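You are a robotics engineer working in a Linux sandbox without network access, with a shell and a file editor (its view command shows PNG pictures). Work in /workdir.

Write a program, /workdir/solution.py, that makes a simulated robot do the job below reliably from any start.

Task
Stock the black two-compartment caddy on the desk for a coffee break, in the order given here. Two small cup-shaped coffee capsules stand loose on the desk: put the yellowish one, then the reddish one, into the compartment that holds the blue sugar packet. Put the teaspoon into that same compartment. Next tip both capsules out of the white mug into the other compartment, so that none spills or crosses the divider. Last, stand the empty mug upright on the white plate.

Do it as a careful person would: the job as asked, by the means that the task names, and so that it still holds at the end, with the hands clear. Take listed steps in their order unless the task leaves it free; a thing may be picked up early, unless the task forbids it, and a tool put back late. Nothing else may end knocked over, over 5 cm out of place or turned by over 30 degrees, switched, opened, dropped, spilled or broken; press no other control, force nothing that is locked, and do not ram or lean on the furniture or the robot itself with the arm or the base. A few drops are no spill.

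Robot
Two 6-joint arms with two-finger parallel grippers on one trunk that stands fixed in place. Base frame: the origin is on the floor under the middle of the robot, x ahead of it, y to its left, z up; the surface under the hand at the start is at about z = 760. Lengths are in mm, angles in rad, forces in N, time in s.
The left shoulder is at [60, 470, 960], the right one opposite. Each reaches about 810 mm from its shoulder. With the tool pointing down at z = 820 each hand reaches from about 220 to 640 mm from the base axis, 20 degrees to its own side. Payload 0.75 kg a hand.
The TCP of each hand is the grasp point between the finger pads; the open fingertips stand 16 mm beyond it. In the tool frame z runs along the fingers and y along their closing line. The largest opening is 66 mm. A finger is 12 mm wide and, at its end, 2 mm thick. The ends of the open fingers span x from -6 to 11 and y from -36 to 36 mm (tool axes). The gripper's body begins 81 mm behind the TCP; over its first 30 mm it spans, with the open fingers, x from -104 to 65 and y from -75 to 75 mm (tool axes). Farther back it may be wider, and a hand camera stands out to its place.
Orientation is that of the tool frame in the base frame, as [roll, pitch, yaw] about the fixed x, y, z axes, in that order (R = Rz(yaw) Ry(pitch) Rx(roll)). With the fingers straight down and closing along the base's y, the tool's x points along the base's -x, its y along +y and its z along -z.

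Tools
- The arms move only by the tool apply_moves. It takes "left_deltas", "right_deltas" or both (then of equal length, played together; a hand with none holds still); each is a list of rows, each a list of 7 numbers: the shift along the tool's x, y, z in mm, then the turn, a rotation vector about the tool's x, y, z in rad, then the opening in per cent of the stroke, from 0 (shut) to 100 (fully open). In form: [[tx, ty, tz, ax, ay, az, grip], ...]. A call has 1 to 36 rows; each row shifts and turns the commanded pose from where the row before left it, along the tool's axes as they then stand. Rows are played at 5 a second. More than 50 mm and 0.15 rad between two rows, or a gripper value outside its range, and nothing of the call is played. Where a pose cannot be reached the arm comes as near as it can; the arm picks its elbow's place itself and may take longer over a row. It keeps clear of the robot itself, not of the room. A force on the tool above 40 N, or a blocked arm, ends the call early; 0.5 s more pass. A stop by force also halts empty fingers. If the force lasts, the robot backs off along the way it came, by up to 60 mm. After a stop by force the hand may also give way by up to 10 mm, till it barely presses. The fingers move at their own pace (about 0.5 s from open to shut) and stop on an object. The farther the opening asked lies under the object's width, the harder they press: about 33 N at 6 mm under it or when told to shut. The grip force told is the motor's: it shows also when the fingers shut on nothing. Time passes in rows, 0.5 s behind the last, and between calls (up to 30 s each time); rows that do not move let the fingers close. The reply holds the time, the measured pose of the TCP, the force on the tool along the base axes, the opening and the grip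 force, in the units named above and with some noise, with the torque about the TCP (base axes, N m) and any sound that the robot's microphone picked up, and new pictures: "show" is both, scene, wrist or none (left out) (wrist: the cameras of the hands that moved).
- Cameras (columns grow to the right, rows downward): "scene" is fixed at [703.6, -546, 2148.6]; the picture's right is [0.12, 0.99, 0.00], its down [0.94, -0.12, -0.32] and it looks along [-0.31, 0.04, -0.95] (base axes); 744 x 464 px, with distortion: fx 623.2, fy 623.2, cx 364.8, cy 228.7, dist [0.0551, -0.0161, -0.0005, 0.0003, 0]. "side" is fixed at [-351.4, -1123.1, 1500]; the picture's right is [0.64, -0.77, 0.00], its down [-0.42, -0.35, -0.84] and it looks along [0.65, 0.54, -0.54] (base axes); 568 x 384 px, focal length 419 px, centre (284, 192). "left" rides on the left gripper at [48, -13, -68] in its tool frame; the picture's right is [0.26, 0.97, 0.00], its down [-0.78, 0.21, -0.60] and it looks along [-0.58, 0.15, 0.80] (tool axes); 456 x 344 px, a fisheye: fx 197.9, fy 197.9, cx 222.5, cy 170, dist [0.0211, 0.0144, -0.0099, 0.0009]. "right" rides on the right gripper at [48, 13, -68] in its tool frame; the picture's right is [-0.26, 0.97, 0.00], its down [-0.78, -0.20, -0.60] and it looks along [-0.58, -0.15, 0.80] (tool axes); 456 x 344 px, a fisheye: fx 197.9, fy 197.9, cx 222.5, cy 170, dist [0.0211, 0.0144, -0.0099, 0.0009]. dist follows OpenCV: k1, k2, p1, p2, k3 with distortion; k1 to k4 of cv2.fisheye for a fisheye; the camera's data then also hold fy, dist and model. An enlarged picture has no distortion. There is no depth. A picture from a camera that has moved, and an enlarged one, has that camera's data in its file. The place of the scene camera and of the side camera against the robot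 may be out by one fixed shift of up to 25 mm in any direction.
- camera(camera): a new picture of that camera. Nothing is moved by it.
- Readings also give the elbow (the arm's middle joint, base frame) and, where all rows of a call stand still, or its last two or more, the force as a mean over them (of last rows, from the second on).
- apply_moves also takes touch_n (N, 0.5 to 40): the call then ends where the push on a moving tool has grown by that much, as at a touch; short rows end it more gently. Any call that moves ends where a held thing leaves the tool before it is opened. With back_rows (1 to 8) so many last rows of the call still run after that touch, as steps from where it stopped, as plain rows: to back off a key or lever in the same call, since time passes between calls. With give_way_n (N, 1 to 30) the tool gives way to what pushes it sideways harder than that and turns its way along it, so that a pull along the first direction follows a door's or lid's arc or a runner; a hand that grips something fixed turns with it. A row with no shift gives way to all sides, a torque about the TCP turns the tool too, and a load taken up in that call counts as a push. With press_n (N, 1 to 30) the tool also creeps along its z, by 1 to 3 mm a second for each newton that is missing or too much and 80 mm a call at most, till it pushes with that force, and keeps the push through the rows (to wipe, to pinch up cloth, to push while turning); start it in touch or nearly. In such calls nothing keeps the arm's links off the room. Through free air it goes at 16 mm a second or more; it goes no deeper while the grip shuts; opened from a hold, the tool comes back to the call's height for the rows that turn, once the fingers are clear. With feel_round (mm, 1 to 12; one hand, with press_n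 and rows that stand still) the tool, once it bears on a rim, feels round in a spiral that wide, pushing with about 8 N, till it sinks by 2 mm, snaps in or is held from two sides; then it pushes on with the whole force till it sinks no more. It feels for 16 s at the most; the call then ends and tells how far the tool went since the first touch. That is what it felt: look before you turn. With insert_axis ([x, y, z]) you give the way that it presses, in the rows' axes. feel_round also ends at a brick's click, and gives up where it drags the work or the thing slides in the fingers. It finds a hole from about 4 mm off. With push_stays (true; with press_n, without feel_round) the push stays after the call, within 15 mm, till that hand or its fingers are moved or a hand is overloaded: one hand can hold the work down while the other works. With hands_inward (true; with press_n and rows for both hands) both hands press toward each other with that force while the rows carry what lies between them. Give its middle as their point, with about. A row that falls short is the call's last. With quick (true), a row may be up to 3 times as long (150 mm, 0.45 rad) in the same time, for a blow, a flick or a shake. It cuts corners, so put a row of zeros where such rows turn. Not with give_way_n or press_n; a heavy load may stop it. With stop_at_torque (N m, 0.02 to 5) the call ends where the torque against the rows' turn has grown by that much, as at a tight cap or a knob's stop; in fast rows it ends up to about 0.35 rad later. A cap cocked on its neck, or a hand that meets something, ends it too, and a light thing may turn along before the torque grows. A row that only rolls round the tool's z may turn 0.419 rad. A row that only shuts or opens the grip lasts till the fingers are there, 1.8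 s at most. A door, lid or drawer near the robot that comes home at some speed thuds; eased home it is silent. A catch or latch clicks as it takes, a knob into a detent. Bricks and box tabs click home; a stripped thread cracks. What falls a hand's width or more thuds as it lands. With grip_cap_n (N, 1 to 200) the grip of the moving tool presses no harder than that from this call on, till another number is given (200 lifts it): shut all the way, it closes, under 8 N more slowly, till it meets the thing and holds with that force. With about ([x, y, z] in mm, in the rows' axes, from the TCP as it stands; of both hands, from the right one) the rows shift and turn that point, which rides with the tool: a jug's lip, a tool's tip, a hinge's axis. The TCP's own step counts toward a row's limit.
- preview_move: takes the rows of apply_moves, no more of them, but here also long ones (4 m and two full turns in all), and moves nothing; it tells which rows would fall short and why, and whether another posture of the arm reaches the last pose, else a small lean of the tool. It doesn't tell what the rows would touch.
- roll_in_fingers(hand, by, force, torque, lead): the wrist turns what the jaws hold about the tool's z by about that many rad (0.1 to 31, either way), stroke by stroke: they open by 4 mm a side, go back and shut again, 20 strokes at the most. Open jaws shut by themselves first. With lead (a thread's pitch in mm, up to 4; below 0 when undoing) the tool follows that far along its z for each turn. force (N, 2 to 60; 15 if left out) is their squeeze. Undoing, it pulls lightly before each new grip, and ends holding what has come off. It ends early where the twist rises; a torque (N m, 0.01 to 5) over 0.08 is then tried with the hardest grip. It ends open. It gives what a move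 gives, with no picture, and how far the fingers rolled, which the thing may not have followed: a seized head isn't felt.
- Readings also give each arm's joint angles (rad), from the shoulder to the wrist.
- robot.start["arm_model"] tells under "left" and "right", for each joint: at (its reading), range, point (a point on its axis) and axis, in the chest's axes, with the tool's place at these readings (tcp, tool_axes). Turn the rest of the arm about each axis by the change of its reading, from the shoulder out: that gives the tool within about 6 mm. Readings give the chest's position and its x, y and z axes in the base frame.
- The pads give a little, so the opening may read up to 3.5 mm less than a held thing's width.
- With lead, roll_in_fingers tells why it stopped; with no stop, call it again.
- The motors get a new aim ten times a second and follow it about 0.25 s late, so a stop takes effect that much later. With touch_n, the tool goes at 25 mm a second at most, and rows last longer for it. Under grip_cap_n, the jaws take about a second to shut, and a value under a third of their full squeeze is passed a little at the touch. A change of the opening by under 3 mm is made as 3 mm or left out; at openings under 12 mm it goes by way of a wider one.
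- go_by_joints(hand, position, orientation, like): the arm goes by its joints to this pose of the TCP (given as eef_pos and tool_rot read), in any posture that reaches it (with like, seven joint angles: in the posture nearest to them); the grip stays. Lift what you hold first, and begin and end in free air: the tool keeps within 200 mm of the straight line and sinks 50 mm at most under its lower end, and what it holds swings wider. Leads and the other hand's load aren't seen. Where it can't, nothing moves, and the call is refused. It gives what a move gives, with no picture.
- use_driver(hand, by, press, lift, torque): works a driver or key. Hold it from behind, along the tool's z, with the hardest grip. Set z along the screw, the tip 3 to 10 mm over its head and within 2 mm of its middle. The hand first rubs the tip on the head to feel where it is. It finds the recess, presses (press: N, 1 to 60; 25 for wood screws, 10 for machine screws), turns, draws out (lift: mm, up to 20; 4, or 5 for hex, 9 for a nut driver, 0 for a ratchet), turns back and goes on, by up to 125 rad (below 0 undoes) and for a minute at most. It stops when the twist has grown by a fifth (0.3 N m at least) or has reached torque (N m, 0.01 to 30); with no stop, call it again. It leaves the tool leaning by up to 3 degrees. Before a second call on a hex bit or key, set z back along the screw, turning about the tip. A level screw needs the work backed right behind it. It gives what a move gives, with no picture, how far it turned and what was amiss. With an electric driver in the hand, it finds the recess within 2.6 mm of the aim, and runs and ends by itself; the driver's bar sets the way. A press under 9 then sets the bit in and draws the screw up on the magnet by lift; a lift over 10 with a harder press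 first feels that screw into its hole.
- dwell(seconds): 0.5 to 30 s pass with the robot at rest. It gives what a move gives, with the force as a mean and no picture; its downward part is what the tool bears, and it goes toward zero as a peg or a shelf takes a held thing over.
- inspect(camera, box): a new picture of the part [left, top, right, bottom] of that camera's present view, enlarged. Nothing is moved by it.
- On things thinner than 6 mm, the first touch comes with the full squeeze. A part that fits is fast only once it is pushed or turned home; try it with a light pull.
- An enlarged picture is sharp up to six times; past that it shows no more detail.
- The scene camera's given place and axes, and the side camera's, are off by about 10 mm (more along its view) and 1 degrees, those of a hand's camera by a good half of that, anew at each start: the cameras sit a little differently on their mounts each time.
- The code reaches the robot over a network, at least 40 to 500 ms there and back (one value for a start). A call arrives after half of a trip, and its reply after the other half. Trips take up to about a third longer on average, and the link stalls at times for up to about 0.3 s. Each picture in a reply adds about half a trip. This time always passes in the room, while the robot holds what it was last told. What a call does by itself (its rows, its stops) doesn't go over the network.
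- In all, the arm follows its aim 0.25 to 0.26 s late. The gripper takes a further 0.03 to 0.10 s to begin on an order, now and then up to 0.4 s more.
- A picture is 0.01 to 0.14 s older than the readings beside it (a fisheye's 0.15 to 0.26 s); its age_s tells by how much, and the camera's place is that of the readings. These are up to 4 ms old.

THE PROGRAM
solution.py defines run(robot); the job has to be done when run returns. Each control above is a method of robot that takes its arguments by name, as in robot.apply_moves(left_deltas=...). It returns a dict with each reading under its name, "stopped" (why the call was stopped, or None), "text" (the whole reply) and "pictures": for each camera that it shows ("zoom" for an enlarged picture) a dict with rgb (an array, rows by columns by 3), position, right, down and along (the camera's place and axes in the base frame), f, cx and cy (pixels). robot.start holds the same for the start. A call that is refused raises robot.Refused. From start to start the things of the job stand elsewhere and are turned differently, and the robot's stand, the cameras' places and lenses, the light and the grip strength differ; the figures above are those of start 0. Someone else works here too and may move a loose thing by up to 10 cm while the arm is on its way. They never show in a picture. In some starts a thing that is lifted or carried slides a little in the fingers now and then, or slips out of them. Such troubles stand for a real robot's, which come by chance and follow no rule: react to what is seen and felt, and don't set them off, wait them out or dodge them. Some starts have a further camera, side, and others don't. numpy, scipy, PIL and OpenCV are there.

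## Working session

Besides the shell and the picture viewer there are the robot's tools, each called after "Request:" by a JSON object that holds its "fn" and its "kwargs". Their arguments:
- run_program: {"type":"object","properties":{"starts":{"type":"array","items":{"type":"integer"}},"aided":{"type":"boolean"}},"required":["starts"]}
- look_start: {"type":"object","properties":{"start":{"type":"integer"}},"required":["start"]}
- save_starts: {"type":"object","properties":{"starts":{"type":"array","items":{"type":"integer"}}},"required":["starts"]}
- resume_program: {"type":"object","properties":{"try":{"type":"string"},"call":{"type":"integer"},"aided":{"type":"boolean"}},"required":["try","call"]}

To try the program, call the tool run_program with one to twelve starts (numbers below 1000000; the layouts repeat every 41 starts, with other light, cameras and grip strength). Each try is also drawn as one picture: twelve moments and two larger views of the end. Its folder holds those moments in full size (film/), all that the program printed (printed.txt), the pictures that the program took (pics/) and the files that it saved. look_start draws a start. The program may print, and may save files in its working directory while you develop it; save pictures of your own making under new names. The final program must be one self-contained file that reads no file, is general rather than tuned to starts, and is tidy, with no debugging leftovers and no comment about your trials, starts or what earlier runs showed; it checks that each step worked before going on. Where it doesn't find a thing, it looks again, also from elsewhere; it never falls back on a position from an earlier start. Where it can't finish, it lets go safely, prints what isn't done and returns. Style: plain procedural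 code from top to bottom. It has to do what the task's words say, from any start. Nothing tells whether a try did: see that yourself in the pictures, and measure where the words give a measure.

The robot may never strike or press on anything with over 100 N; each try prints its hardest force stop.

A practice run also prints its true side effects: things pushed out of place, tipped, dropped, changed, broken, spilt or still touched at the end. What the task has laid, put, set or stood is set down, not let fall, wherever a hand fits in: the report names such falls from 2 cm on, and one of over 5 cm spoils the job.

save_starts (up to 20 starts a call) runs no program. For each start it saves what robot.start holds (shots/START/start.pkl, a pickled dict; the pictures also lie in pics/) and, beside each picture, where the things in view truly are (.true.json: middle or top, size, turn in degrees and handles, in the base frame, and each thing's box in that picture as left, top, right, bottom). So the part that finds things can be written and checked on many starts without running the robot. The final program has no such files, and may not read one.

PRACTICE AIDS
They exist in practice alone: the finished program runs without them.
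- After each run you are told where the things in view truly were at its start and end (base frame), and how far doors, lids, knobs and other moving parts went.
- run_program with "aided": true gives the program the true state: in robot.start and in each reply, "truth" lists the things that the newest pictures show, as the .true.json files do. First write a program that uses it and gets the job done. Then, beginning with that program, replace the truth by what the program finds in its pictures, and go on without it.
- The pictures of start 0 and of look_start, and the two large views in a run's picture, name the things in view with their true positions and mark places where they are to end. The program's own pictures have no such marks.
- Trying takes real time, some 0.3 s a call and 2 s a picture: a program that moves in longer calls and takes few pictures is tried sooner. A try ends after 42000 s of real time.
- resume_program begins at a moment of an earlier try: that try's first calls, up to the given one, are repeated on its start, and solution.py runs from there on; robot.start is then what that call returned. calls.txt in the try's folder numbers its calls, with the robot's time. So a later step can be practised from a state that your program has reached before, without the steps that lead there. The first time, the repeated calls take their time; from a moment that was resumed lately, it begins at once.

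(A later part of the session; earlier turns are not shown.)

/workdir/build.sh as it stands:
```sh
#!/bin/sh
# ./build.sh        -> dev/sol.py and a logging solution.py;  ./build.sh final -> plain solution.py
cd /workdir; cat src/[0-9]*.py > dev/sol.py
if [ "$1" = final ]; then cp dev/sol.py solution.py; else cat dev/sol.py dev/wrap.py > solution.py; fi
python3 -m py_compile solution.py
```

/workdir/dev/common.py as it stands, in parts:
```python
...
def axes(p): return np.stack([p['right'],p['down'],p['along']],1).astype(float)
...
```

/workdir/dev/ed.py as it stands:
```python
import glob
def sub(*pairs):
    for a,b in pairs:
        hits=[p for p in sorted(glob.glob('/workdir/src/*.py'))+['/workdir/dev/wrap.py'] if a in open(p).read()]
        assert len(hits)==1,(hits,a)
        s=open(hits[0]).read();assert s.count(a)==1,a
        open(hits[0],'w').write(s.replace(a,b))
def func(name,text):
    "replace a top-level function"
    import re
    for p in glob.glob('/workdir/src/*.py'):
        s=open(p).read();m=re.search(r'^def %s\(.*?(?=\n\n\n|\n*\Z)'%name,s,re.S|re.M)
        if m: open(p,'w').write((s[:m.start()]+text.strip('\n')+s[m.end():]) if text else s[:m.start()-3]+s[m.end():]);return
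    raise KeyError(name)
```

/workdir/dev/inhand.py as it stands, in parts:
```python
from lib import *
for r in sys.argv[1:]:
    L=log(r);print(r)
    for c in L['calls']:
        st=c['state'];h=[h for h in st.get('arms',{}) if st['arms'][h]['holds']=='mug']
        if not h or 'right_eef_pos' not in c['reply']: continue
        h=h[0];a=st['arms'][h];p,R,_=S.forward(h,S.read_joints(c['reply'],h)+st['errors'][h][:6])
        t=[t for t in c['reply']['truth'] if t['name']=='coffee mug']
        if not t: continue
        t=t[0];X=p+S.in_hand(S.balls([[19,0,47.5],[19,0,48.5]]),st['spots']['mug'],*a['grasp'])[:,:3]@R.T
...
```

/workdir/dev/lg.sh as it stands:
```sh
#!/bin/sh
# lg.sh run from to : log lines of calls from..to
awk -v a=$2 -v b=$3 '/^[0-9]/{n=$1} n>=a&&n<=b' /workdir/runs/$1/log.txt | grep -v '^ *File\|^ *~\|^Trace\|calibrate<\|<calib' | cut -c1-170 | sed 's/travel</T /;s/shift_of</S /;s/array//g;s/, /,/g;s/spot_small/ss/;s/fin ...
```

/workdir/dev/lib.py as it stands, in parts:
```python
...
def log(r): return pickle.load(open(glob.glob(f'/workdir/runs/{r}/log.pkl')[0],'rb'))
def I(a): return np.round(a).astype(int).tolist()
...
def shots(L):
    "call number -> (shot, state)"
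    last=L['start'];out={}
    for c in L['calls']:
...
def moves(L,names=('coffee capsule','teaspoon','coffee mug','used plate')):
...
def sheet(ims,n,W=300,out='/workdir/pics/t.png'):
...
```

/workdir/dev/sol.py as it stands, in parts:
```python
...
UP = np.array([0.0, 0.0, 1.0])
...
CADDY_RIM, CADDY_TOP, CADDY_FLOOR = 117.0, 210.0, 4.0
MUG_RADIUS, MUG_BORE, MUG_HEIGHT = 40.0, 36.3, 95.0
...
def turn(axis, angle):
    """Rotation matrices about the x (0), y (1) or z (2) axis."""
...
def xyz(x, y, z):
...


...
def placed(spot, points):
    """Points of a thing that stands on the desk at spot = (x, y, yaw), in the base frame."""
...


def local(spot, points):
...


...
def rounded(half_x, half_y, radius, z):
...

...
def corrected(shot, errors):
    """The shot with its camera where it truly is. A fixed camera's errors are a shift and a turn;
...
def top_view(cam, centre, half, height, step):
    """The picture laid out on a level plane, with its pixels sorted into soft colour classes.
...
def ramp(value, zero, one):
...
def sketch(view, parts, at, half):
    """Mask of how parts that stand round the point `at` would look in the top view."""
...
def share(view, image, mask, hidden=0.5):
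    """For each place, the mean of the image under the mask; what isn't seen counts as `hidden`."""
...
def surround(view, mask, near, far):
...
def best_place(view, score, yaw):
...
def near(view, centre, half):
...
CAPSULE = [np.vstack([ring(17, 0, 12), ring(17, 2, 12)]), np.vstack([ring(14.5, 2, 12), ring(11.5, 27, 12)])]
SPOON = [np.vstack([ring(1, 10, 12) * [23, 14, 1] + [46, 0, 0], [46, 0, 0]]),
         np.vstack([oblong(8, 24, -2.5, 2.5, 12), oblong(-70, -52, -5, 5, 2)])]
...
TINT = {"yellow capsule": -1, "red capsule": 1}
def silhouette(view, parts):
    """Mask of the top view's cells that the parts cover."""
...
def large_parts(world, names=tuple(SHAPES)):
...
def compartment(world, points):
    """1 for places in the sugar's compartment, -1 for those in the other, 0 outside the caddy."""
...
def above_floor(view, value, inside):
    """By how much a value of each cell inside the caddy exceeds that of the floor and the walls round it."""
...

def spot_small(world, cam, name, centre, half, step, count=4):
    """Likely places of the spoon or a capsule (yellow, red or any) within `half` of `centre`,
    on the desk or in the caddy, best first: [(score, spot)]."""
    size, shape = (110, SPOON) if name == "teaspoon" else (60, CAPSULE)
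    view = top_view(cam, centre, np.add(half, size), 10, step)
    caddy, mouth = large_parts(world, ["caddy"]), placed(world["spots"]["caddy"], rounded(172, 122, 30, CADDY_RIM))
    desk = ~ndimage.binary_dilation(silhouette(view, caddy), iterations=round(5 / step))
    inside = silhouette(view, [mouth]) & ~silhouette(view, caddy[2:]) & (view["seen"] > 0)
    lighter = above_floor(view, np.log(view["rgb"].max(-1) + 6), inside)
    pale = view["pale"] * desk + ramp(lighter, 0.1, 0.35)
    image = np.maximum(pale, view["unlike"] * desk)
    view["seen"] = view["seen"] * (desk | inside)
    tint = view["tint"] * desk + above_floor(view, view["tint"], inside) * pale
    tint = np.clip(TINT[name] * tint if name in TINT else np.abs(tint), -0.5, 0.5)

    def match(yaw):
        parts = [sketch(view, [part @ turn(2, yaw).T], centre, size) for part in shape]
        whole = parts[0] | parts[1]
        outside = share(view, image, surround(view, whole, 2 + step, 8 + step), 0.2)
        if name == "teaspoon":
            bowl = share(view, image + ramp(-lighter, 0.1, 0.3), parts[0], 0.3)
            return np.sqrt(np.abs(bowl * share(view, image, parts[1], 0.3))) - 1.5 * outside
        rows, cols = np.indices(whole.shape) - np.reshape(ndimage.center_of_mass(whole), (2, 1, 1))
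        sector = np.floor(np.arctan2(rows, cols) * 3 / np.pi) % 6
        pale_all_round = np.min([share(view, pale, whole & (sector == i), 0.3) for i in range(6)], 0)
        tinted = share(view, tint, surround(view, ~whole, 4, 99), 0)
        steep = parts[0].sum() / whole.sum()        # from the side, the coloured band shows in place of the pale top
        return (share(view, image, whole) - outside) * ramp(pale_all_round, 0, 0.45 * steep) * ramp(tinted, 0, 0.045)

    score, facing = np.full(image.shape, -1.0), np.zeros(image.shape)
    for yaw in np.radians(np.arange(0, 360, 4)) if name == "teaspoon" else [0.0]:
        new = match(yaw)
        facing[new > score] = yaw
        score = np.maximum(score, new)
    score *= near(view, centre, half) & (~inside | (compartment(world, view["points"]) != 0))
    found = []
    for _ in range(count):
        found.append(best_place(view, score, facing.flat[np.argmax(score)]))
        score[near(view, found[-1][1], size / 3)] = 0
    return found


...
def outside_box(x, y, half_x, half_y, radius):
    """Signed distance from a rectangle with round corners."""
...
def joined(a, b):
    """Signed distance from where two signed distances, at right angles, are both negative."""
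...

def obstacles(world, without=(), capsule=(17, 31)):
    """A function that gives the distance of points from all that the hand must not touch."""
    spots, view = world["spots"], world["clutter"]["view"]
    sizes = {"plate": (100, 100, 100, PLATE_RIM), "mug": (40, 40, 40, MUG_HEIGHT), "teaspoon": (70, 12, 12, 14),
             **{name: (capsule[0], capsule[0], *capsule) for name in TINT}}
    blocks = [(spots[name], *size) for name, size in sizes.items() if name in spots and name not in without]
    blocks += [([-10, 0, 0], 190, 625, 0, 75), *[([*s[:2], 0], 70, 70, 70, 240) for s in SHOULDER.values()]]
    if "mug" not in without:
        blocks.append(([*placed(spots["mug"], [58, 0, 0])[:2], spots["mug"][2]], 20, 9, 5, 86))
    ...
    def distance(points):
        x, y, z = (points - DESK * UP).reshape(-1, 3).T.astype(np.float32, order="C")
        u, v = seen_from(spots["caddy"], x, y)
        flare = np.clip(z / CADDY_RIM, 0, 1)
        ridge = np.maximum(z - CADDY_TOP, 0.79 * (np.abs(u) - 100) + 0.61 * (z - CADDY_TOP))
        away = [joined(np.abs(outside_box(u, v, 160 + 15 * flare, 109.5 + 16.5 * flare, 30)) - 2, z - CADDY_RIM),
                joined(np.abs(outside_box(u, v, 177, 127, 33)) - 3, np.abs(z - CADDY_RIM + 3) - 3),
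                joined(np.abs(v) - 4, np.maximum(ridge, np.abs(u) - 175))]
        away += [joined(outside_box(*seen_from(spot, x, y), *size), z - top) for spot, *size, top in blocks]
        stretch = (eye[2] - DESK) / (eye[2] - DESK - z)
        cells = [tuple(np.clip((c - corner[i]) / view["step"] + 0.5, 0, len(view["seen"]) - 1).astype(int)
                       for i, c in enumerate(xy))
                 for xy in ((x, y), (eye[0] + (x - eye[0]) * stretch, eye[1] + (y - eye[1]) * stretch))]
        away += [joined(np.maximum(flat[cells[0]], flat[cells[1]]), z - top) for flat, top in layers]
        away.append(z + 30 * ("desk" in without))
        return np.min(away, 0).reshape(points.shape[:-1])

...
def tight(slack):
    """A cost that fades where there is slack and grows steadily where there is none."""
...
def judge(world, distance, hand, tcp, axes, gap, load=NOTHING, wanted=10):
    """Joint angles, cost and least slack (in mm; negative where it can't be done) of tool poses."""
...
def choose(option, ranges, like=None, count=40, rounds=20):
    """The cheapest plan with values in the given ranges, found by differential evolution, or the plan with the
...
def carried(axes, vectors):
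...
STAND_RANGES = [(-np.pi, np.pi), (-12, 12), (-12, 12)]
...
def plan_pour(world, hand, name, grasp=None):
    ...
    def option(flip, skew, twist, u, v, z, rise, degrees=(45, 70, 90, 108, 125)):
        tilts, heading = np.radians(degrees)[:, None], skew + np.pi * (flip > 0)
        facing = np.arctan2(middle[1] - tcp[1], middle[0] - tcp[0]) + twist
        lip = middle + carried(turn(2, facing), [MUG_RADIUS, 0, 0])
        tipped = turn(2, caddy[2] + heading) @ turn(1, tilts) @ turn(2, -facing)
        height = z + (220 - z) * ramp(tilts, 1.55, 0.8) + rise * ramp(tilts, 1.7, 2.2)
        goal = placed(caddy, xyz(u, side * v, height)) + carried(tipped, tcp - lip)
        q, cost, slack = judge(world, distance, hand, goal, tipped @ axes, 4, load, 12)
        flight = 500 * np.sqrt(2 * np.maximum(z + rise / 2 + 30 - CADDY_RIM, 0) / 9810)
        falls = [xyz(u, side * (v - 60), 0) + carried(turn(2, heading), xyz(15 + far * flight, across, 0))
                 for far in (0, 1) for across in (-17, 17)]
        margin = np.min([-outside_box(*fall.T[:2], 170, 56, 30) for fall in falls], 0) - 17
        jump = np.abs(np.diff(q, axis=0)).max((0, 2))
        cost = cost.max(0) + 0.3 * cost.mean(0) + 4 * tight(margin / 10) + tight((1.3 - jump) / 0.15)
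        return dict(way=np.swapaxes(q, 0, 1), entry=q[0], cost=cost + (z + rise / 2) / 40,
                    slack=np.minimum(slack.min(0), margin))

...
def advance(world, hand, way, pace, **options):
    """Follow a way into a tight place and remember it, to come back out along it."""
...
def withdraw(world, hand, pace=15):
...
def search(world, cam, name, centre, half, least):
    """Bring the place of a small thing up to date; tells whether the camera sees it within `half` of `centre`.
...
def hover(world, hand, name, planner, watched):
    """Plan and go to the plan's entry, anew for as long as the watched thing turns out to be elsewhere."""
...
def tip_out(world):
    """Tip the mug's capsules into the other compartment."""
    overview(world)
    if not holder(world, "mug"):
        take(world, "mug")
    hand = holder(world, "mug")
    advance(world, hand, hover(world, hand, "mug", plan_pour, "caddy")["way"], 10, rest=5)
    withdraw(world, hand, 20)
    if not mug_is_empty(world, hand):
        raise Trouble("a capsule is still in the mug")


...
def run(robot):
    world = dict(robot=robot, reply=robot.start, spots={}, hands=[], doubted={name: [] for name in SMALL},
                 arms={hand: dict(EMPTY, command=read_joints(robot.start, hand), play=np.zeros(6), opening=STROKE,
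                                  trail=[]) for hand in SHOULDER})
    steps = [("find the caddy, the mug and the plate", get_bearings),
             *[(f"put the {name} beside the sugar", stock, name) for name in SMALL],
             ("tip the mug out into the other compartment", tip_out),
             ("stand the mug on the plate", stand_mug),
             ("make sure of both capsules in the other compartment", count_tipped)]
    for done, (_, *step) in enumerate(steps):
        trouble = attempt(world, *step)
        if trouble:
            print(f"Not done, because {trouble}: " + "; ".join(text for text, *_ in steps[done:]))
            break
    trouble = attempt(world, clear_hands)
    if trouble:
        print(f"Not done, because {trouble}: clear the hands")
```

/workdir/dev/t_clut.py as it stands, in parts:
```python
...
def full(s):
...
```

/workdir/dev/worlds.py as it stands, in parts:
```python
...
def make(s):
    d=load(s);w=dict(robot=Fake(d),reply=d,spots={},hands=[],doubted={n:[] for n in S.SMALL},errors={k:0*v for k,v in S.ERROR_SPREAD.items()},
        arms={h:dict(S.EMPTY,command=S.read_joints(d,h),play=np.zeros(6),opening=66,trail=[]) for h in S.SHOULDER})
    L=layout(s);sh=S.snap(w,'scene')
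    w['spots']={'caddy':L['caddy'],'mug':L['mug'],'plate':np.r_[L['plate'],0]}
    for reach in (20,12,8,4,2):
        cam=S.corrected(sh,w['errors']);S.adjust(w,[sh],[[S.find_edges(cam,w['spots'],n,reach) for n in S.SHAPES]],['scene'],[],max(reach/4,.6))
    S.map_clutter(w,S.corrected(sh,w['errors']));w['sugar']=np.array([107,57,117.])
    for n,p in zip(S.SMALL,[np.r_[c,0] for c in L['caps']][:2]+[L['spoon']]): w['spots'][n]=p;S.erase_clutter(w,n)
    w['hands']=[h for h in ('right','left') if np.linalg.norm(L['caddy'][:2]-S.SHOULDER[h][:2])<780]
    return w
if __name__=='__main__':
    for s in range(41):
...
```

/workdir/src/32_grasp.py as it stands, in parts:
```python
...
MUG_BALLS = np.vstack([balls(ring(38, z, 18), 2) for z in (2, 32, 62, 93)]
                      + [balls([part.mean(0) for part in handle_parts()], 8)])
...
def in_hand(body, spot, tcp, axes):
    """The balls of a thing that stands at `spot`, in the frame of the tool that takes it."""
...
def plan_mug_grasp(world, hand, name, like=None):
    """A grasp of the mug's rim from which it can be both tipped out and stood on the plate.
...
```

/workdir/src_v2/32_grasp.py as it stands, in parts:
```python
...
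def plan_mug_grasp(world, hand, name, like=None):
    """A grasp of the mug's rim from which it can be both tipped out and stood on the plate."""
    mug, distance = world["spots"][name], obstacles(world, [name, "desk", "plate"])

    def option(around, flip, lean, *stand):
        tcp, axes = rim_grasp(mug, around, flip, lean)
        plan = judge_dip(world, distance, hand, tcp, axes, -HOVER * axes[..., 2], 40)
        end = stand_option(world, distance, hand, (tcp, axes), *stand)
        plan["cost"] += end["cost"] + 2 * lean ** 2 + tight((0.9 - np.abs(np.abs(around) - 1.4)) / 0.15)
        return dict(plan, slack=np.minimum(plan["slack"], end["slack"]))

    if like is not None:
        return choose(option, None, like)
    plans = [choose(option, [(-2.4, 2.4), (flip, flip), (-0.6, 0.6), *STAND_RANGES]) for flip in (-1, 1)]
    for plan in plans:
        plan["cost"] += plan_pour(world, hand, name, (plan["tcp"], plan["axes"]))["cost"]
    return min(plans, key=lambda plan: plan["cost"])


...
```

```bash
cd /workdir; dev/lg.sh 016_start42 42 46;  dev/lg.sh 016_start42 66 73; dev/lg.sh 016_start67 36 44 | grep -v 'fl (s\|plan_pour'; dev/lg.sh 016_start67 74 80 | grep -v 'fl (s\|plan_pour'; cd dev; python3 -c "
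from lib import *
print([m for m in moves(log('016_start42'),['coffee mug']) if m[0]>41])"
```

```text
42 withdraw<tip_out r t103 rows16 at[64,-101,246] gap4.8/33N F[-25,20,-15]
43 stand_mug
 fl (scene,plate,True,1.0,[1,-320],0)
 plan_stand cost 0.07 slack 37 [-35,-329,91] [-1.31 0.02 0.07]
44 T hover r t108 rows20 at[-26,-366,127] gap4.2/33N F[1,-6,3]
45 S hover
 fl (right,plate,False,0.1,[1,-320],0)
 TROUBLE the plate is no longer where it was
46 stand_mug
 fl (scene,plate,True,1.0,[1,-320],0)
 plan_stand cost 0.07 slack 37 [-35,-329,91] [-1.31 -0. 0.07]
66 S hover
 fl (right,plate,False,0.0,[1,-320],0)
 TROUBLE the plate is no longer where it was
67 T clear_hands r t141 rows16 at[-81,-258,136] gap3.6/33N F[3,-7,2]
68 reach<set_down r t143 rows5 at[-118,-258,98] gap3.6/33N F[12,-17,-10]
69 reach<set_down r t144 rows2 at[-118,-257,101] gap3.6/33N F[-2,3,-12]
70 set_down<clear_hands r t146 rows7 at[-128,-260,86] gap3.6/33N F[11,-17,4]
71 set_fingers<set_down r t148 rows4 at[-131,-260,85] gap28.6/0N F[5,-9,0]
72 withdraw<set_down r t150 rows7 at[-84,-256,131] gap28.6/0N F[-13,17,0] [heard: thud]
73 T park r t154 rows15 at[-307,-420,385] gap65.5/0N F[-2,-12,12]
36 S hover
 fl (right,mug,True,1.0,[-138,-221],172)
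 plan_mug_grasp cost 0.03 slack 37 [-141,-259,82] [ 1.55 -1. 0.8 -0.13 0.01 -0. ]
37 reach<take r t97 rows4 at[-113,-261,109] gap40.2/0N F[15,7,-6]
38 S take
 fl (right,mug,True,1.0,[-138,-221],179)
 plan_mug_grasp cost 0.04 slack 37 [-138,-259,82] [ 1.55 -1. 0.8 -0.13 0.01 -0. ]
39 reach<take r t100 rows6 at[-137,-258,88] gap39.8/0N F[11,3,16]
40 reach<take r t101 rows2 at[-137,-258,88] gap39.8/0N F[-6,-9,24]
41 reach<take r t102 rows2 at[-137,-258,87] gap39.4/0N F[-7,-11,33]
42 reach<take r t103 rows2 at[-136,-257,88] gap39.8/0N F[0,1,-1] STOP stopped in row 2 (right hand): the force on the tool passed its limit at 40 N (the readings are 
43 reach<take
 TROUBLE stopped in row 2 (right hand): the force on the tool passed its limit at 40 N (the reading
44 withdraw<travel r t108 rows6 at[-88,-262,127] gap40.2/0N F[-14,-7,0]
74 reach<take r t198 rows9 at[-133,-255,88] gap40.2/0N F[14,10,-2]
75 reach<take r t199 rows2 at[-133,-255,87] gap40.2/1N F[12,8,19]
76 reach<take r t200 rows2 at[-133,-255,87] gap40.6/2N F[4,8,24]
77 reach<take r t202 rows2 at[-133,-255,87] gap40.6/3N F[-2,4,32]
78 set_fingers<take r t203 rows4 at[-132,-259,84] gap11.7/33N F[1,3,32]
79 set_fingers<take r t205 rows4 at[-132,-259,84] gap11.7/33N F[1,2,33]
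80 withdraw<take r t208 rows10 at[-83,-248,108] gap8.2/32N F[-16,-10,-2]
[(42, 'fee mug', [472, -765, 968], 152.0, 11), (44, 'fee mug', [257, -882, 874], 84.0, 50), (47, 'fee mug', [255, -883, 875], 85.0, 51), (48, 'fee mug', [255, -883, 874], 85.0, 51), (50, 'fee mug', [257, -882, 879], 85.0, 51), (53, 'fee mug', [256, -882, 878], 85.0, 51), (56, 'fee mug', [253, -881, 876], 86.0, 50), (59, 'fee mug', [257, -882, 873], 86.0, 47), (62, 'fee mug', [253, -883, 872], 87.0, 47), (65, 'fee mug', [256, -883, 872], 85.0, 44), (67, 'fee mug', [253, -736, 877], 161.0, 43), (68, 'fee mug', [230, -707, 840], 161.0, 44), (69, 'fee mug', [229, -707, 843], 161.0, 45), (70, 'fee mug', [223, -700, 827], 161.0, 42), (71, 'fee mug', [206, -694, 824], 161.0, 29), (72, 'fee mug', [99, -624, 54], -14.0, 81), (73, 'fee mug', [151, -608, 31], -12.0, 89)]
```

```bash
cd /workdir && cp src_v2/32_grasp.py src/ && cd dev && cat > e.py <<'E'
from ed import *
func('plan_pour','''
def spill_margin(world, lips, axes):
    """How far capsules that slide over the lips, along the z of the axes, pass from the tops of the caddy's
    rim and divider as they fall into the compartment without sugar."""
    speed, across, time = (a.reshape(-1, 1, 1, 1) for a in np.meshgrid([50, 500], [-17, 17], np.arange(0, 0.2, 0.015)))
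    flight = lips + (8 + speed * time) * axes[..., 2] + across * axes[..., 1] - 16 * axes[..., 0] - 4900 * time ** 2 * UP
    u, v, z = np.moveaxis(local(world["spots"]["caddy"], flight), -1, 0)
    rim = joined(-outside_box(u, v, 174, 124, 30), CADDY_RIM - z)
    divider = joined(-np.sign(world["sugar"][1]) * v - 4, -over_divider(u, z))
    return np.minimum(rim, divider).min((0, 1)) - 17


def plan_pour(world, hand, name, grasp=None):
    """The mug tipped over its lip at (u, v, z) of the caddy. The fingers stay on top, where it can't pivot in them;
    the lip slides on and rises towards the end to keep the hand off the caddy."""
    mug, caddy, side = world["spots"][name], world["spots"]["caddy"], -np.sign(world["sugar"][1])
    distance, (tcp, axes) = obstacles(world, [name, "desk", "plate"]), grasp or world["arms"][hand]["grasp"]
    middle, load = placed(mug, [0, 0, MUG_HEIGHT]), in_hand(MUG_BALLS, mug, tcp, axes)

    def option(heading, twist, u, v, z, slide, rise, degrees=(50, 80, 97, 108, 118, 128)):
        tilts = np.radians(degrees)[:, None]
        facing = np.arctan2(middle[1] - tcp[1], middle[0] - tcp[0]) + twist
        spout = turn(2, caddy[2] + heading) @ turn(1, tilts)
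        late = ramp(tilts, 1.75, 2.25)
        lips = placed(caddy, xyz(u + slide * late, side * v, z + 110 * np.maximum(np.cos(tilts), 0) + rise * late ** 1.5))
        tipped = spout @ turn(2, -facing)
        goal = lips - MUG_RADIUS * spout[..., 0] + carried(tipped, tcp - middle)
        q, cost, slack = judge(world, distance, hand, goal, tipped @ axes, 4, load, 14)
        margin, jump = spill_margin(world, lips[2:5], spout[2:5]), np.abs(np.diff(q, axis=0)).max((0, 2))
        cost = cost.max(0) + 0.3 * cost.mean(0) + 8 * tight(margin / 12) + tight((1.3 - jump) / 0.15)
        return dict(way=np.swapaxes(q, 0, 1), entry=q[0], cost=cost + (z + rise / 3) / 60 + twist ** 2,
                    slack=np.minimum(slack.min(0), margin), margin=margin)

    ranges = [(0, 2 * np.pi), (-0.3, 0.3), (-130, 130), (40, 100), (95, 180), (-60, 60), (0, 180)]
    plan = choose(option, ranges, None, 50, 50)
    return dict(plan, way=option(*plan["values"][:, None], np.arange(50, 129, 6))["way"][0])
''')
sub(('''        ridge = np.maximum(z - CADDY_TOP, 0.79 * (np.abs(u) - 100) + 0.61 * (z - CADDY_TOP))
''',''),('np.maximum(ridge, np.abs(u) - 175)','np.maximum(over_divider(u, z), np.abs(u) - 175)'),
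('def obstacles(','''def over_divider(u, z):
    """Signed distance from the top edge of the caddy's divider, which slopes down at both ends."""
    return np.maximum(z - CADDY_TOP, 0.79 * (np.abs(u) - 100) + 0.61 * (z - CADDY_TOP))


def obstacles('''))
E
python3 e.py && cd .. && ./build.sh && cd dev && cat > t_pour.py <<'E'
from worlds import *
from multiprocessing import Pool
def one(s):
        w=make(s);o=''
        t=time.time();P=[];old=S.plan_pour
        def f(*a): r=old(*a);P.append((a[3][0],r));return r
        S.plan_pour=f;p=S.plan_mug_grasp(w,'right','mug');S.plan_pour=old
        q=[r for k,r in P if k is p['tcp']][0]
        o+='%d %s | s%d m%d %s %s q%s %s %.0fs\n'%(s,I(np.degrees(p['values'][:4])),q['slack'],q.get('margin',0),I(np.degrees(q['values'][:2])),I(q['values'][2:]),I(np.degrees(q['way'][-1,3:])),[round(float(r['cost']),1) for k,r in P],time.time()-t)
        return o.replace(', ',',')
if __name__=='__main__':
  for o in Pool(2).imap(one,[int(a) for a in sys.argv[1:]]): print(o,end='')
E
OMP_NUM_THREADS=1 python3 t_pour.py 0 1 3 4 6 8 9 12 17 22 24 26 27 31
```

```text
0 [69,57,-3,-66] | s10 m31 [181,3] [-64,58,98,39,134] q[128,121,-78] [8.3,3.9] 3s
1 [80,-57,0,-2] | s8 m36 [167,-2] [-66,57,109,5,88] q[-131,119,75] [3.9,4.8] 3s
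3 [80,-57,0,-3] | s11 m34 [175,2] [-63,57,102,9,95] q[-124,113,56] [3.3,3.5] 3s
4 [80,-57,-1,-9] | s8 m28 [159,-7] [-69,66,130,2,56] q[-136,116,68] [4.5,6.3] 3s
6 [82,57,-1,-1] | s8 m17 [207,-3] [130,46,149,-17,77] q[136,110,-72] [7.5,5.9] 3s
8 [74,-57,-5,-48] | s7 m20 [133,-17] [-77,82,180,-1,64] q[-133,113,51] [6.1,7.5] 3s
9 [80,-57,0,-1] | s10 m34 [177,-1] [-63,56,101,26,105] q[-122,119,69] [3.4,3.5] 3s
12 [80,-57,0,-10] | s6 m21 [148,-17] [-80,76,135,2,58] q[-134,120,63] [5.7,11.2] 3s
17 [75,-57,-3,-44] | s7 m24 [149,-17] [-77,73,136,-1,51] q[-133,118,59] [5.1,7.0] 3s
22 [74,57,-6,-63] | s11 m33 [180,4] [-63,56,102,26,110] q[128,119,-75] [8.5,3.6] 3s
24 [82,57,-1,1] | s0 m22 [186,15] [-66,62,98,15,126] q[133,124,-71] [8.3,5.6] 3s
26 [80,-57,0,1] | s11 m34 [180,-1] [-60,55,101,-11,98] q[-121,115,52] [3.3,3.4] 3s
27 [79,-57,0,-14] | s11 m33 [176,-1] [-63,57,105,11,74] q[-131,110,60] [3.3,4.1] 3s
31 [77,57,-22,-76] | s11 m33 [179,11] [-54,56,111,-21,83] q[129,116,-75] [5.4,3.7] 3s
```

```bash
cd /workdir/dev && cat > e.py <<'E'
from ed import *
sub(('degrees=(50, 80, 97, 108, 118, 128)):','degrees=(50, 80, 97, 107, 116, steepest)):'),
('np.arange(50, 129, 6))','np.linspace(50, steepest, 16))'),
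('''in_hand(MUG_BALLS, mug, tcp, axes)

    def option(heading''','''in_hand(MUG_BALLS, mug, tcp, axes)
    steepest = 132 if world["tipped"] else 123

    def option(heading'''),
('cost = cost.max(0) + 0.3 * cost.mean(0) + 8 * tight(margin / 12)','cost = 2 * cost.max(0) + 0.5 * cost.mean(0) + 8 * tight(margin / 12)'),
('(-0.6, 0.6), *STAND_RANGES]','(-0.1, 0.1), *STAND_RANGES]'),
('spots={}, hands=[], doubted','spots={}, hands=[], tipped=False, doubted'),
('''    withdraw(world, hand, 20)
''','''    world["tipped"] = True
    withdraw(world, hand, 20)
'''))
E
python3 e.py && sed -i "s/spots={},hands=\[\],/spots={},hands=[],tipped=False,/" worlds.py && cd .. && ./build.sh && cd dev && OMP_NUM_THREADS=1 python3 t_pour.py 0 2 4 6 8 12 13 16 17 19 20 24 28 29 31 32 33 37
```

```text
0 [73,57,-2,-69] | s14 m30 [180,7] [-62,60,105,43,131] q[127,118,-76] [8.6,4.5] 3s
2 [80,57,-2,-3] | s10 m18 [202,-1] [130,50,147,27,86] q[139,99,-68] [10.5,6.5] 3s
4 [80,-57,0,-10] | s13 m25 [159,-12] [-72,69,143,-2,49] q[-133,111,63] [5.1,8.5] 3s
6 [80,57,-1,2] | s9 m17 [206,-2] [130,48,149,-6,78] q[136,104,-70] [7.8,6.8] 3s
8 [74,-57,-4,-54] | s10 m19 [135,-17] [-76,82,180,-1,68] q[-133,108,53] [6.8,6.9] 3s
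12 [80,-57,0,-10] | s10 m21 [148,-17] [-69,77,167,-10,39] q[-133,113,60] [6.3,7.3] 3s
13 [80,57,0,-1] | s10 m16 [205,16] [130,49,158,-18,71] q[137,104,-53] [9.7,6.8] 3s
16 [73,-57,-6,-57] | s11 m20 [137,-17] [-74,81,180,-2,49] q[-134,105,50] [6.2,7.8] 3s
17 [76,-57,-3,-46] | s13 m23 [149,-17] [-67,74,168,-10,36] q[-132,110,57] [5.6,8.6] 3s
19 [80,-57,-1,-20] | s12 m24 [151,-17] [-63,73,179,-5,39] q[-131,112,58] [5.8,7.3] 3s
20 [78,57,-1,-57] | s8 m17 [207,1] [130,47,150,-16,76] q[138,97,-63] [7.5,6.7] 3s
24 [82,57,-2,3] | s10 m19 [201,-3] [130,50,146,-40,90] q[137,103,-72] [8.5,6.5] 3s
28 [81,57,-1,3] | s9 m17 [205,17] [129,48,149,-21,82] q[135,105,-52] [8.4,6.7] 3s
29 [80,57,0,-3] | s10 m17 [205,14] [130,49,162,-53,68] q[134,107,-56] [10.2,6.8] 3s
31 [78,57,-6,-96] | s10 m19 [187,14] [-63,66,110,10,78] q[140,109,-66] [7.6,6.1] 3s
32 [73,-57,-5,-57] | s12 m21 [140,-17] [-70,78,180,-3,44] q[-136,105,51] [6.1,8.6] 3s
33 [81,57,-1,0] | s9 m17 [205,-2] [130,48,148,-23,80] q[135,104,-71] [8.7,6.6] 3s
37 [74,-57,-4,-49] | s12 m21 [144,-17] [-69,77,176,-6,33] q[-135,107,54] [6.0,8.3] 3s
```

```bash
cd /workdir/dev && cat > e.py <<'E'
from ed import *
sub(('''    advance(world, hand, hover(world, hand, "mug", plan_pour, "caddy")["way"], 10, rest=5)
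''','''    way = hover(world, hand, "mug", plan_pour, "caddy")["way"]
    advance(world, hand, way[:8], 12)
    advance(world, hand, way[8:], 8, rest=5)
'''),(', margin), margin=margin)',', margin))'))
E
python3 e.py; cat f9.py mk_zooms.py; python3 -c "
from lib import *
print(*moves(log('015_start87')))"; ../dev/lg.sh 015_start87 35 150 | grep -v 'T sights\|T park\|fl (\|sights$\|sharpen\|survey\|\[\]' | head -60
```

```text
from lib import *
# f9.py name run:call ...
ims=[];name=[n for n in S.SMALL if n.startswith(sys.argv[1])][0]
for a in sys.argv[2:]:
    r,n=a.split(':');s,w=shots(log(r))[int(n)];cam=S.corrected(s,w['errors'])
    v=S.top_view(cam,w['spots'][name],50 if name!='teaspoon' else 110,10,.5)
    ims+=[s['rgb'][:,56:-56] if s['rgb'].shape[0]==344 else s['rgb'],v['rgb']*(.6+.4*v['seen'][...,None]),255*np.dstack([v['unlike'],v['pale'],v['pale']]),.5+1.5*v['tint']]
sheet(ims,4,230)
# collect every fine look at a capsule with the true capsule places
from lib import *
import re
Z=[]
for f in sorted(glob.glob('../runs/01[3-9]*/log.txt')):
    r=f.split('/')[2];L=log(r);sh=shots(L);n=0;lines=open(f).read().split('\n');coarse=[];k=0
    for l in lines:
        if l[:1].isdigit(): n=int(l.split()[0])
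        m=re.search(r'spot_small (\w+) (\w) (\S+) (\[.*\])',l)
        if not m or m[1] not in('red','yel'): continue
        if m[3]=='2.5': coarse=eval(m[4]);k=0
        elif k<len(coarse):
            s,w=sh[n];w.pop('reply',0);Z.append(dict(r=r,n=n,name=m[1],shot=s,w=w,at=np.r_[S.placed(w['spots']['caddy'],[*coarse[k][1:],0])[:2],0],uv=coarse[k][1:],old=(eval(m[4]) or [[0]])[0][0]));k+=1
pickle.dump(Z,open('/tmp/zooms.pkl','wb'));print(len(Z))
ims=[];seen=set()
for z in Z:
    key=(z['r'][4:],z['uv'][0]>60)
    if z['name']=='red' and z['shot']['source']=='scene' and key not in seen:
        seen.add(key);ims.append(S.top_view(S.corrected(z['shot'],z['w']['errors']),z['at'],35,10,.5)['rgb']);print(key,z['old'],end=' ')
sheet(ims,8,130)
(26, 'capsule', [361, -172, 774], 8.0, 0) (28, 'capsule', [383, -149, 836], 8.0, 1) (29, 'capsule', [374, -167, 823], -18.0, 67) (30, 'capsule', [367, -169, 822], -37.0, 82) (31, 'capsule', [369, -172, 780], -38.0, 83) (32, 'capsule', [370, -171, 779], -37.0, 82) (35, 'capsule', [369, -178, 773], -60.0, 102) (150, 'd plate', [421, -815, 770], -177.0, 0)
35 set_fingers<take r t71 rows4 at[-78,334,31] gap65.6/0N F[-2,-3,-8]
 TROUBLE laid on its side for practice
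36 withdraw<travel r t79 rows36 at[-65,357,77] gap65.6/0N F[-13,-13,1]
37 withdraw<travel r t81 rows6 at[-58,366,82] gap65.6/0N F[-19,-19,1]
 ss yel s 2.5 [(0.45,283,696),(0.43,178,696),(0.4,282,211),(0.34,-69,340)]
 ss yel s 1.0 [(0.42,288,689)]
 ss yel s 1.0 [(0.45,180,689)]
 ss yel s 1.0 [(0.43,285,213)]
 ss yel s 1.0 [(0.32,-69,342)]
45 sights<find_small
 ss yel r 2.5 [(0.56,-74,339)]
 ss yel r 1.0 [(0.38,-74,340)]
48 sights<find_small
 ss yel r 2.5 [(0.67,-74,334)]
 ss yel r 1.0 [(0.48,-75,334)]
52 sights<find_small
 ss yel r 2.5 [(0.51,-74,334)]
 ss yel r 1.0 [(0.49,-74,332)]
55 sights<find_small
 ss yel r 2.5 [(0.49,-73,335)]
 ss yel r 1.0 [(0.45,-73,335)]
59 sights<find_small
 ss yel r 2.5 [(0.47,-73,337)]
 ss yel r 1.0 [(0.39,-73,339)]
62 sights<find_small
 ss yel r 2.5 [(0.58,-68,337)]
 ss yel r 1.0 [(0.46,-78,330)]
65 sights<find_small
68 sights<find_small
70 sights<find_small
72 sights<find_small
 ss yel r 2.5 [(0.43,62,-262),(0.35,-45,-400),(0.3,-223,-208),(0.29,-240,-231)]
 ss yel r 1.0 [(0.39,-36,-396)]
77 sights<find_small
 ss yel r 2.5 [(0.39,98,-450),(0.26,-155,-233)]
 ss yel r 1.0 [(0.4,99,-450)]
80 sights<find_small
 ss yel r 2.5 [(0.63,101,-445),(0.31,123,-447)]
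 ss yel r 1.0 [(0.39,110,-451)]
 ss yel r 1.0 [(0.34,111,-451)]
 TROUBLE the yellow capsule is not to be seen
 ss yel s 2.5 [(0.45,283,696),(0.43,178,696),(0.4,282,211),(0.33,-69,340)]
 ss yel s 1.0 [(0.42,287,689)]
 ss yel s 1.0 [(0.45,180,689)]
 ss yel s 1.0 [(0.43,285,213)]
 ss yel s 1.0 [(0.32,-69,342)]
90 sights<find_small
 ss yel r 2.5 [(0.51,-69,339)]
 ss yel r 1.0 [(0.38,-75,330)]
94 sights<find_small
 ss yel r 2.5 [(0.55,-71,326)]
 ss yel r 1.0 [(0.58,-74,326)]
 plan_capsule_grasp cost 0.03 slack 37 [-71,329,23] [ 0.8 0.13 -0. ]
96 T hover r t194 rows26 at[-63,338,97] gap65.6/0N F[2,3,3]
97 S hover
 ss yel r 2.5 [(0.35,-74,339)]
 ss yel r 1.0 [(0.33,-73,339)]
 ss yel r 2.5 [(0.35,-74,339)]
 TROUBLE the yellow capsule is no longer where it was
 ss yel s 2.5 [(0.45,283,696),(0.44,178,696),(0.4,282,211),(0.35,-71,340)]
```

```bash
cd /workdir/dev && cat > g1.py <<'E'
from lib import *
L=log('015_start87');sh=shots(L);ims=[];ns=[]
for n,(s,w) in sh.items():
    if n in (18,22,24,43,45,48,52,55,59,62,94,97):
        cam=S.corrected(s,w['errors']);at=np.array([369,-178]) if n>35 else np.array([361,-172])
        v=S.top_view(cam,at,40,10,.5);ims.append(np.vstack([v['rgb']*1.3,255*np.dstack([v['unlike'],v['pale'],v['pale']])]));ns.append(n)
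sheet(ims,6,150);print(ns)
E
python3 g1.py
```

```text
[18, 22, 24, 43, 45, 48, 52, 55, 59, 62, 94, 97]
```

View /workdir/pics/t.png

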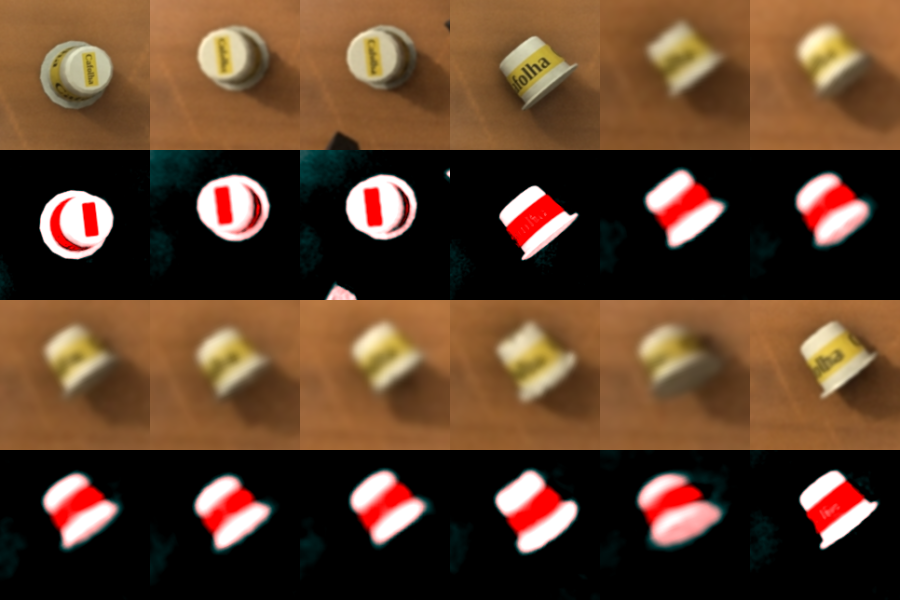

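```bash
cd /workdir/dev && ../dev/lg.sh 015_start87 138 150 | grep 'ss yel r 1\|set_fing' | head -5; cat > e.py <<'E'
from ed import *
sub(('''SPOON = [''','''LID_UP = [part * [1, 1, -1] + [0, 0, 27] for part in CAPSULE]
LYING = [part @ turn(1, 1.78).T + [-13, 0, 16.6] for part in       # the body, then the pale ends and the band on top
         CAPSULE + [xyz(-13, [-8, 8, 8, -8], [z0, z0, z1, z1]) for z0, z1 in ((0, 6), (22, 26), (11, 18))]]
SPOON = ['''))
func('spot_small','''
def spot_small(world, cam, name, centre, half, step, count=4):
    """Likely places of the spoon or a capsule (yellow, red or any) within `half` of `centre`, on the desk
    or in the caddy, best first: [(score, spot)]. A capsule has a yaw only if it lies on its side."""
    size = 110 if name == "teaspoon" else 60
    view = top_view(cam, centre, np.add(half, size), 10, step)
    caddy, mouth = large_parts(world, ["caddy"]), placed(world["spots"]["caddy"], rounded(172, 122, 30, CADDY_RIM))
    desk = ~ndimage.binary_dilation(silhouette(view, large_parts(world, ["caddy", "plate"])), iterations=round(5 / step))
    inside = silhouette(view, [mouth]) & ~silhouette(view, caddy[2:]) & (view["seen"] > 0)
    lighter = above_floor(view, np.log(view["rgb"].max(-1) + 6), inside)
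    pale = view["pale"] * desk + ramp(lighter, 0.1, 0.35)
    image = np.maximum(pale, view["unlike"] * desk)
    view["seen"] = view["seen"] * (desk | inside)
    tint = view["tint"] * desk + above_floor(view, view["tint"], inside) * pale
    tint = np.clip(TINT[name] * tint, -0.5, 0.5) if name in TINT else pale

    def masks(shape, yaw):
        parts = [sketch(view, [part @ turn(2, yaw).T], centre, size) for part in shape]
        whole = parts[0] | parts[1]
        return parts, whole, share(view, image, surround(view, whole, 2 + step, 8 + step), 0.2)

    def spoon(parts, _, outside):
        bowl = share(view, image + ramp(-lighter, 0.1, 0.3), parts[0], 0.3)
        return np.sqrt(np.abs(bowl * share(view, image, parts[1], 0.3))) - 1.5 * outside

    def upright(parts, whole, outside):
        rows, cols = np.indices(whole.shape) - np.reshape(ndimage.center_of_mass(whole), (2, 1, 1))
        sector = np.floor(np.arctan2(rows, cols) * 3 / np.pi) % 6
        pale_all_round = np.min([share(view, pale, whole & (sector == i), 0.3) for i in range(6)], 0)
        tinted = share(view, tint, surround(view, ~whole, 4, 99), 0)
        steep = parts[0].sum() / whole.sum()        # from the side, the coloured band shows in place of the pale top
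        return (share(view, image, whole) - outside) * ramp(pale_all_round, 0, 0.45 * steep) * ramp(tinted, 0, 0.045)

    def lying(parts, whole, outside):
        ends = np.minimum(share(view, pale, parts[2], 0.3), share(view, pale, parts[3], 0.3))
        return (share(view, image, whole) - outside) * ramp(ends, 0, 0.7) * ramp(share(view, tint, parts[4], 0), 0, 0.2)

    turns = np.radians(np.arange(4, 361, 4))
    poses = ([(spoon, SPOON, yaw, 1) for yaw in turns] if name == "teaspoon" else
             [(upright, CAPSULE, 0, 1), (upright, LID_UP, 0, 0.85)] + [(lying, LYING, yaw, 0.9) for yaw in turns[::3]])
    score, facing = np.full(image.shape, -1.0), np.zeros(image.shape)
    for match, shape, yaw, weight in poses:
        new = weight * match(*masks(shape, yaw))
        facing[new > score] = yaw
        score = np.maximum(score, new)
    score *= near(view, centre, half) & (~inside | (compartment(world, view["points"]) != 0))
    found = []
    for _ in range(count):
        found.append(best_place(view, score, facing.flat[np.argmax(score)]))
        score[near(view, found[-1][1], size / 3)] = 0
    return found
''')
E
python3 e.py; cd ..; ./build.sh; cd dev; cat > mk_zooms.py <<'E'
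# collect every fine look at a small thing with the true places
from lib import *
import re
Z=[]
for f in sorted(glob.glob('../runs/%s*/log.txt'%sys.argv[1])):
    r=f.split('/')[2];L=log(r);sh=shots(L);n=0;lines=open(f).read().split('\n');coarse=[];k=0;dup={}
    for l in lines:
        if l[:1].isdigit(): n=int(l.split()[0]);st=l.split()[1]
        m=re.search(r'spot_small (\w+) (\w) (\S+) (\[.*\])',l)
        if not m or m[1] not in('red','yel'): continue
        if m[3]=='2.5': coarse=eval(m[4]);k=0
        elif k<len(coarse):
            s,w=sh[n];w.pop('reply',0);at=np.r_[S.placed(w['spots']['caddy'],[*coarse[k][1:],0])[:2],0]
            key=(m[1],m[2],st[:8],*np.round(np.array(coarse[k][1:])/20));dup[key]=dup.get(key,0)+1
            T=[t for t in L['calls'][n-1]['reply'].get('truth',[]) if t['name']=='coffee capsule' and np.hypot(*(t['centre'][:2]-at[:2]))<20]
            if dup[key]<=(1 if m[2]=='s' else 5): Z.append(dict(r=r,n=n,name=m[1],shot=s,w=w,at=at,uv=coarse[k][1:],old=(eval(m[4]) or [[0]])[0][0],T=T))
            k+=1
pickle.dump(Z,open('/tmp/zooms.pkl','wb'));print(len(Z))
E
cat > t_zooms.py <<'E'
from lib import *
from collections import defaultdict
from multiprocessing import Pool
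Z=pickle.load(open('/tmp/zooms.pkl','rb'))
def one(i):
    z=Z[i];name=[n for n in S.SMALL if n.startswith(z['name'])][0];w=z['w']
    sc,sp=S.spot_small(w,S.corrected(z['shot'],w['errors']),name,z['at'],15,1.)[0]
    u,v=z['uv'];kind=('true%d'%(z['T'][0]['tilt']//50) if z['T'] else 'spool' if abs(u-80)<30 and abs(v-215)<45 else 'false')+('-in' if S.compartment(w,z['at']) else '')
    return (kind,z['name'],z['shot']['source'][0].replace('l','r')),(sc,sp[2]!=0,np.hypot(*(z['T'][0]['centre'][:2]-sp[:2])) if z['T'] else 0,z['r'][1:3]+'_'+z['r'][9:]+':%d'%z['n'],round(np.degrees(sp[2])))
R=defaultdict(list)
for k,v in Pool(2).imap(one,range(len(Z))): R[k].append(v)
for k in sorted(R):
    v=sorted(R[k],reverse=k[0][0]!='t');print(*k,len(v),'err%.0f'%max(a[2] for a in v),'med%.2f'%v[len(v)//2][0],'lying',sum(a[1] for a in v),*['%.2f%s@%s'%(a[0],'L%d'%a[4]*int(a[1]),a[3]) for a in v[:3]])
E
export OMP_NUM_THREADS=1; python3 mk_zooms.py '01[345]'; time python3 t_zooms.py
```

```text
 ss yel r 1.0 [(0.51,101,-451)]
 ss yel r 1.0 [(0.44,105,-448)]
 ss yel r 1.0 [(0.46,105,-445)]
147 set_fingers<take r t296 rows4 at[101,-428,13] gap0.0/22N F[-12,16,16]
148 set_fingers<take r t297 rows4 at[93,-441,15] gap57.0/0N F[-2,-3,12]
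240
false red r 8 err0 med0.37 lying 0 0.64@14_45:133 0.46@14_45:98 0.42@14_45:136
false red s 14 err0 med0.60 lying 0 0.71@13_45:75 0.71@14_45:79 0.70@13_50:60
false yel r 57 err0 med0.39 lying 26 1.00@15_58:23 0.51@15_87:138 0.50L100@15_87:167
false yel s 4 err0 med0.43 lying 0 0.48@15_58:30 0.44@15_87:41 0.43@15_87:42
false-in yel r 1 err0 med0.13 lying 0 0.13@15_87:290
spool red r 3 err0 med0.46 lying 0 0.65@14_45:104 0.46@14_45:101 0.36@14_45:129
spool red s 8 err0 med0.77 lying 1 0.84@13_45:46 0.84@14_45:48 0.82@15_65:40
true0 red r 35 err18 med0.97 lying 0 0.67@13_45:52 0.67@13_45:52 0.75@13_45:50
true0 red s 14 err12 med0.98 lying 0 0.86@15_65:45 0.91@14_61:39 0.94@14_44:54
true0 yel r 40 err18 med0.98 lying 2 0.19L172@15_87:241 0.25L184@15_87:293 0.39@15_87:346
true0 yel s 16 err14 med0.99 lying 0 0.94@15_58:29 0.94@14_61:18 0.95@15_65:18
true0-in red r 11 err19 med0.88 lying 0 0.77@14_55:67 0.81@15_58:68 0.82@14_44:72
true0-in red s 1 err6 med0.83 lying 0 0.83@14_45:68
true0-in yel r 12 err17 med0.89 lying 0 0.78@14_45:44 0.83@13_45:42 0.86@14_55:36
true2 yel r 15 err12 med0.88 lying 15 0.86L220@15_87:95 0.87L220@15_87:175 0.87L220@15_87:330
true2 yel s 1 err4 med0.88 lying 1 0.88L220@15_87:43
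real	0m45.977s
user	1m29.059s
sys	0m0.442s
```

```bash
cd /workdir/dev && cat > g2.py <<'E'
from lib import *
Z=pickle.load(open('/tmp/zooms.pkl','rb'));ims=[]
for a in sys.argv[1:]:
    z=[z for z in Z if z['r'][1:3]+'_'+z['r'][9:]+':%d'%z['n']==a][0]
    v=S.top_view(S.corrected(z['shot'],z['w']['errors']),z['at'],40,10,.5);ims.append(np.vstack([v['rgb']*1.3,255*np.dstack([.5+1.5*v['tint'],v['pale']*.6,v['pale']*.6])]))
sheet(ims,6,150)
E
python3 g2.py 14_45:133 13_45:75 13_50:60 14_45:104 13_45:46 15_65:40 13_45:52 13_45:50 15_65:45 14_61:39 14_55:67 14_45:68; grep -h 'spot_small tea . 1.0' ../runs/01[345]*/log.txt | awk '{print $3, $5}' | tr -d '[(,' | sort | tr '\n' ' '
```

```text
l 0.3 l 0.32 l 0.35 l 0.37 l 0.43 l 0.59 l 0.73 l 0.75 l 0.8 l 0.83 l 0.83 r 0.27 r 0.28 r 0.33 r 0.33 r 0.35 r 0.35 r 0.38 r 0.39 r 0.39 r 0.4 r 0.41 r 0.41 r 0.42 r 0.43 r 0.58 r 0.6 r 0.62 r 0.63 r 0.65 r 0.67 r 0.68 r 0.69 r 0.7 r 0.71 r 0.71 r 0.75 r 0.75 r 0.77 r 0.77 r 0.78 r 0.78 r 0.79 r 0.8 r 0.8 r 0.81 r 0.81 r 0.82 r 0.82 r 0.82 r 0.83 r 0.83 r 0.83 r 0.84 r 0.84 r 0.84 r 0.84 r 0.85 r 0.85 r 0.85 r 0.86 r 0.87 r 0.88 r 0.88 r ] s 0.33 s 0.34 s 0.35 s 0.36 s 0.36 s 0.37 s 0.39 s 0.43 s 0.43 s 0.45 s 0.46 s 0.48 s 0.5 s 0.53 s 0.59 s 0.59 s 0.59 s 0.59 s 0.59 s 0.59 s 0.59 s 0.59 s 0.59 s 0.64 s 0.71 s 0.73 s 0.76 s 0.78 s 0.79 s 0.79 s 0.79 s 0.8 s 0.81 s 0.83 s 0.84 s 0.84 s 0.84 s 0.84 s 0.85 s 0.85 s 0.86 s 0.87 
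```

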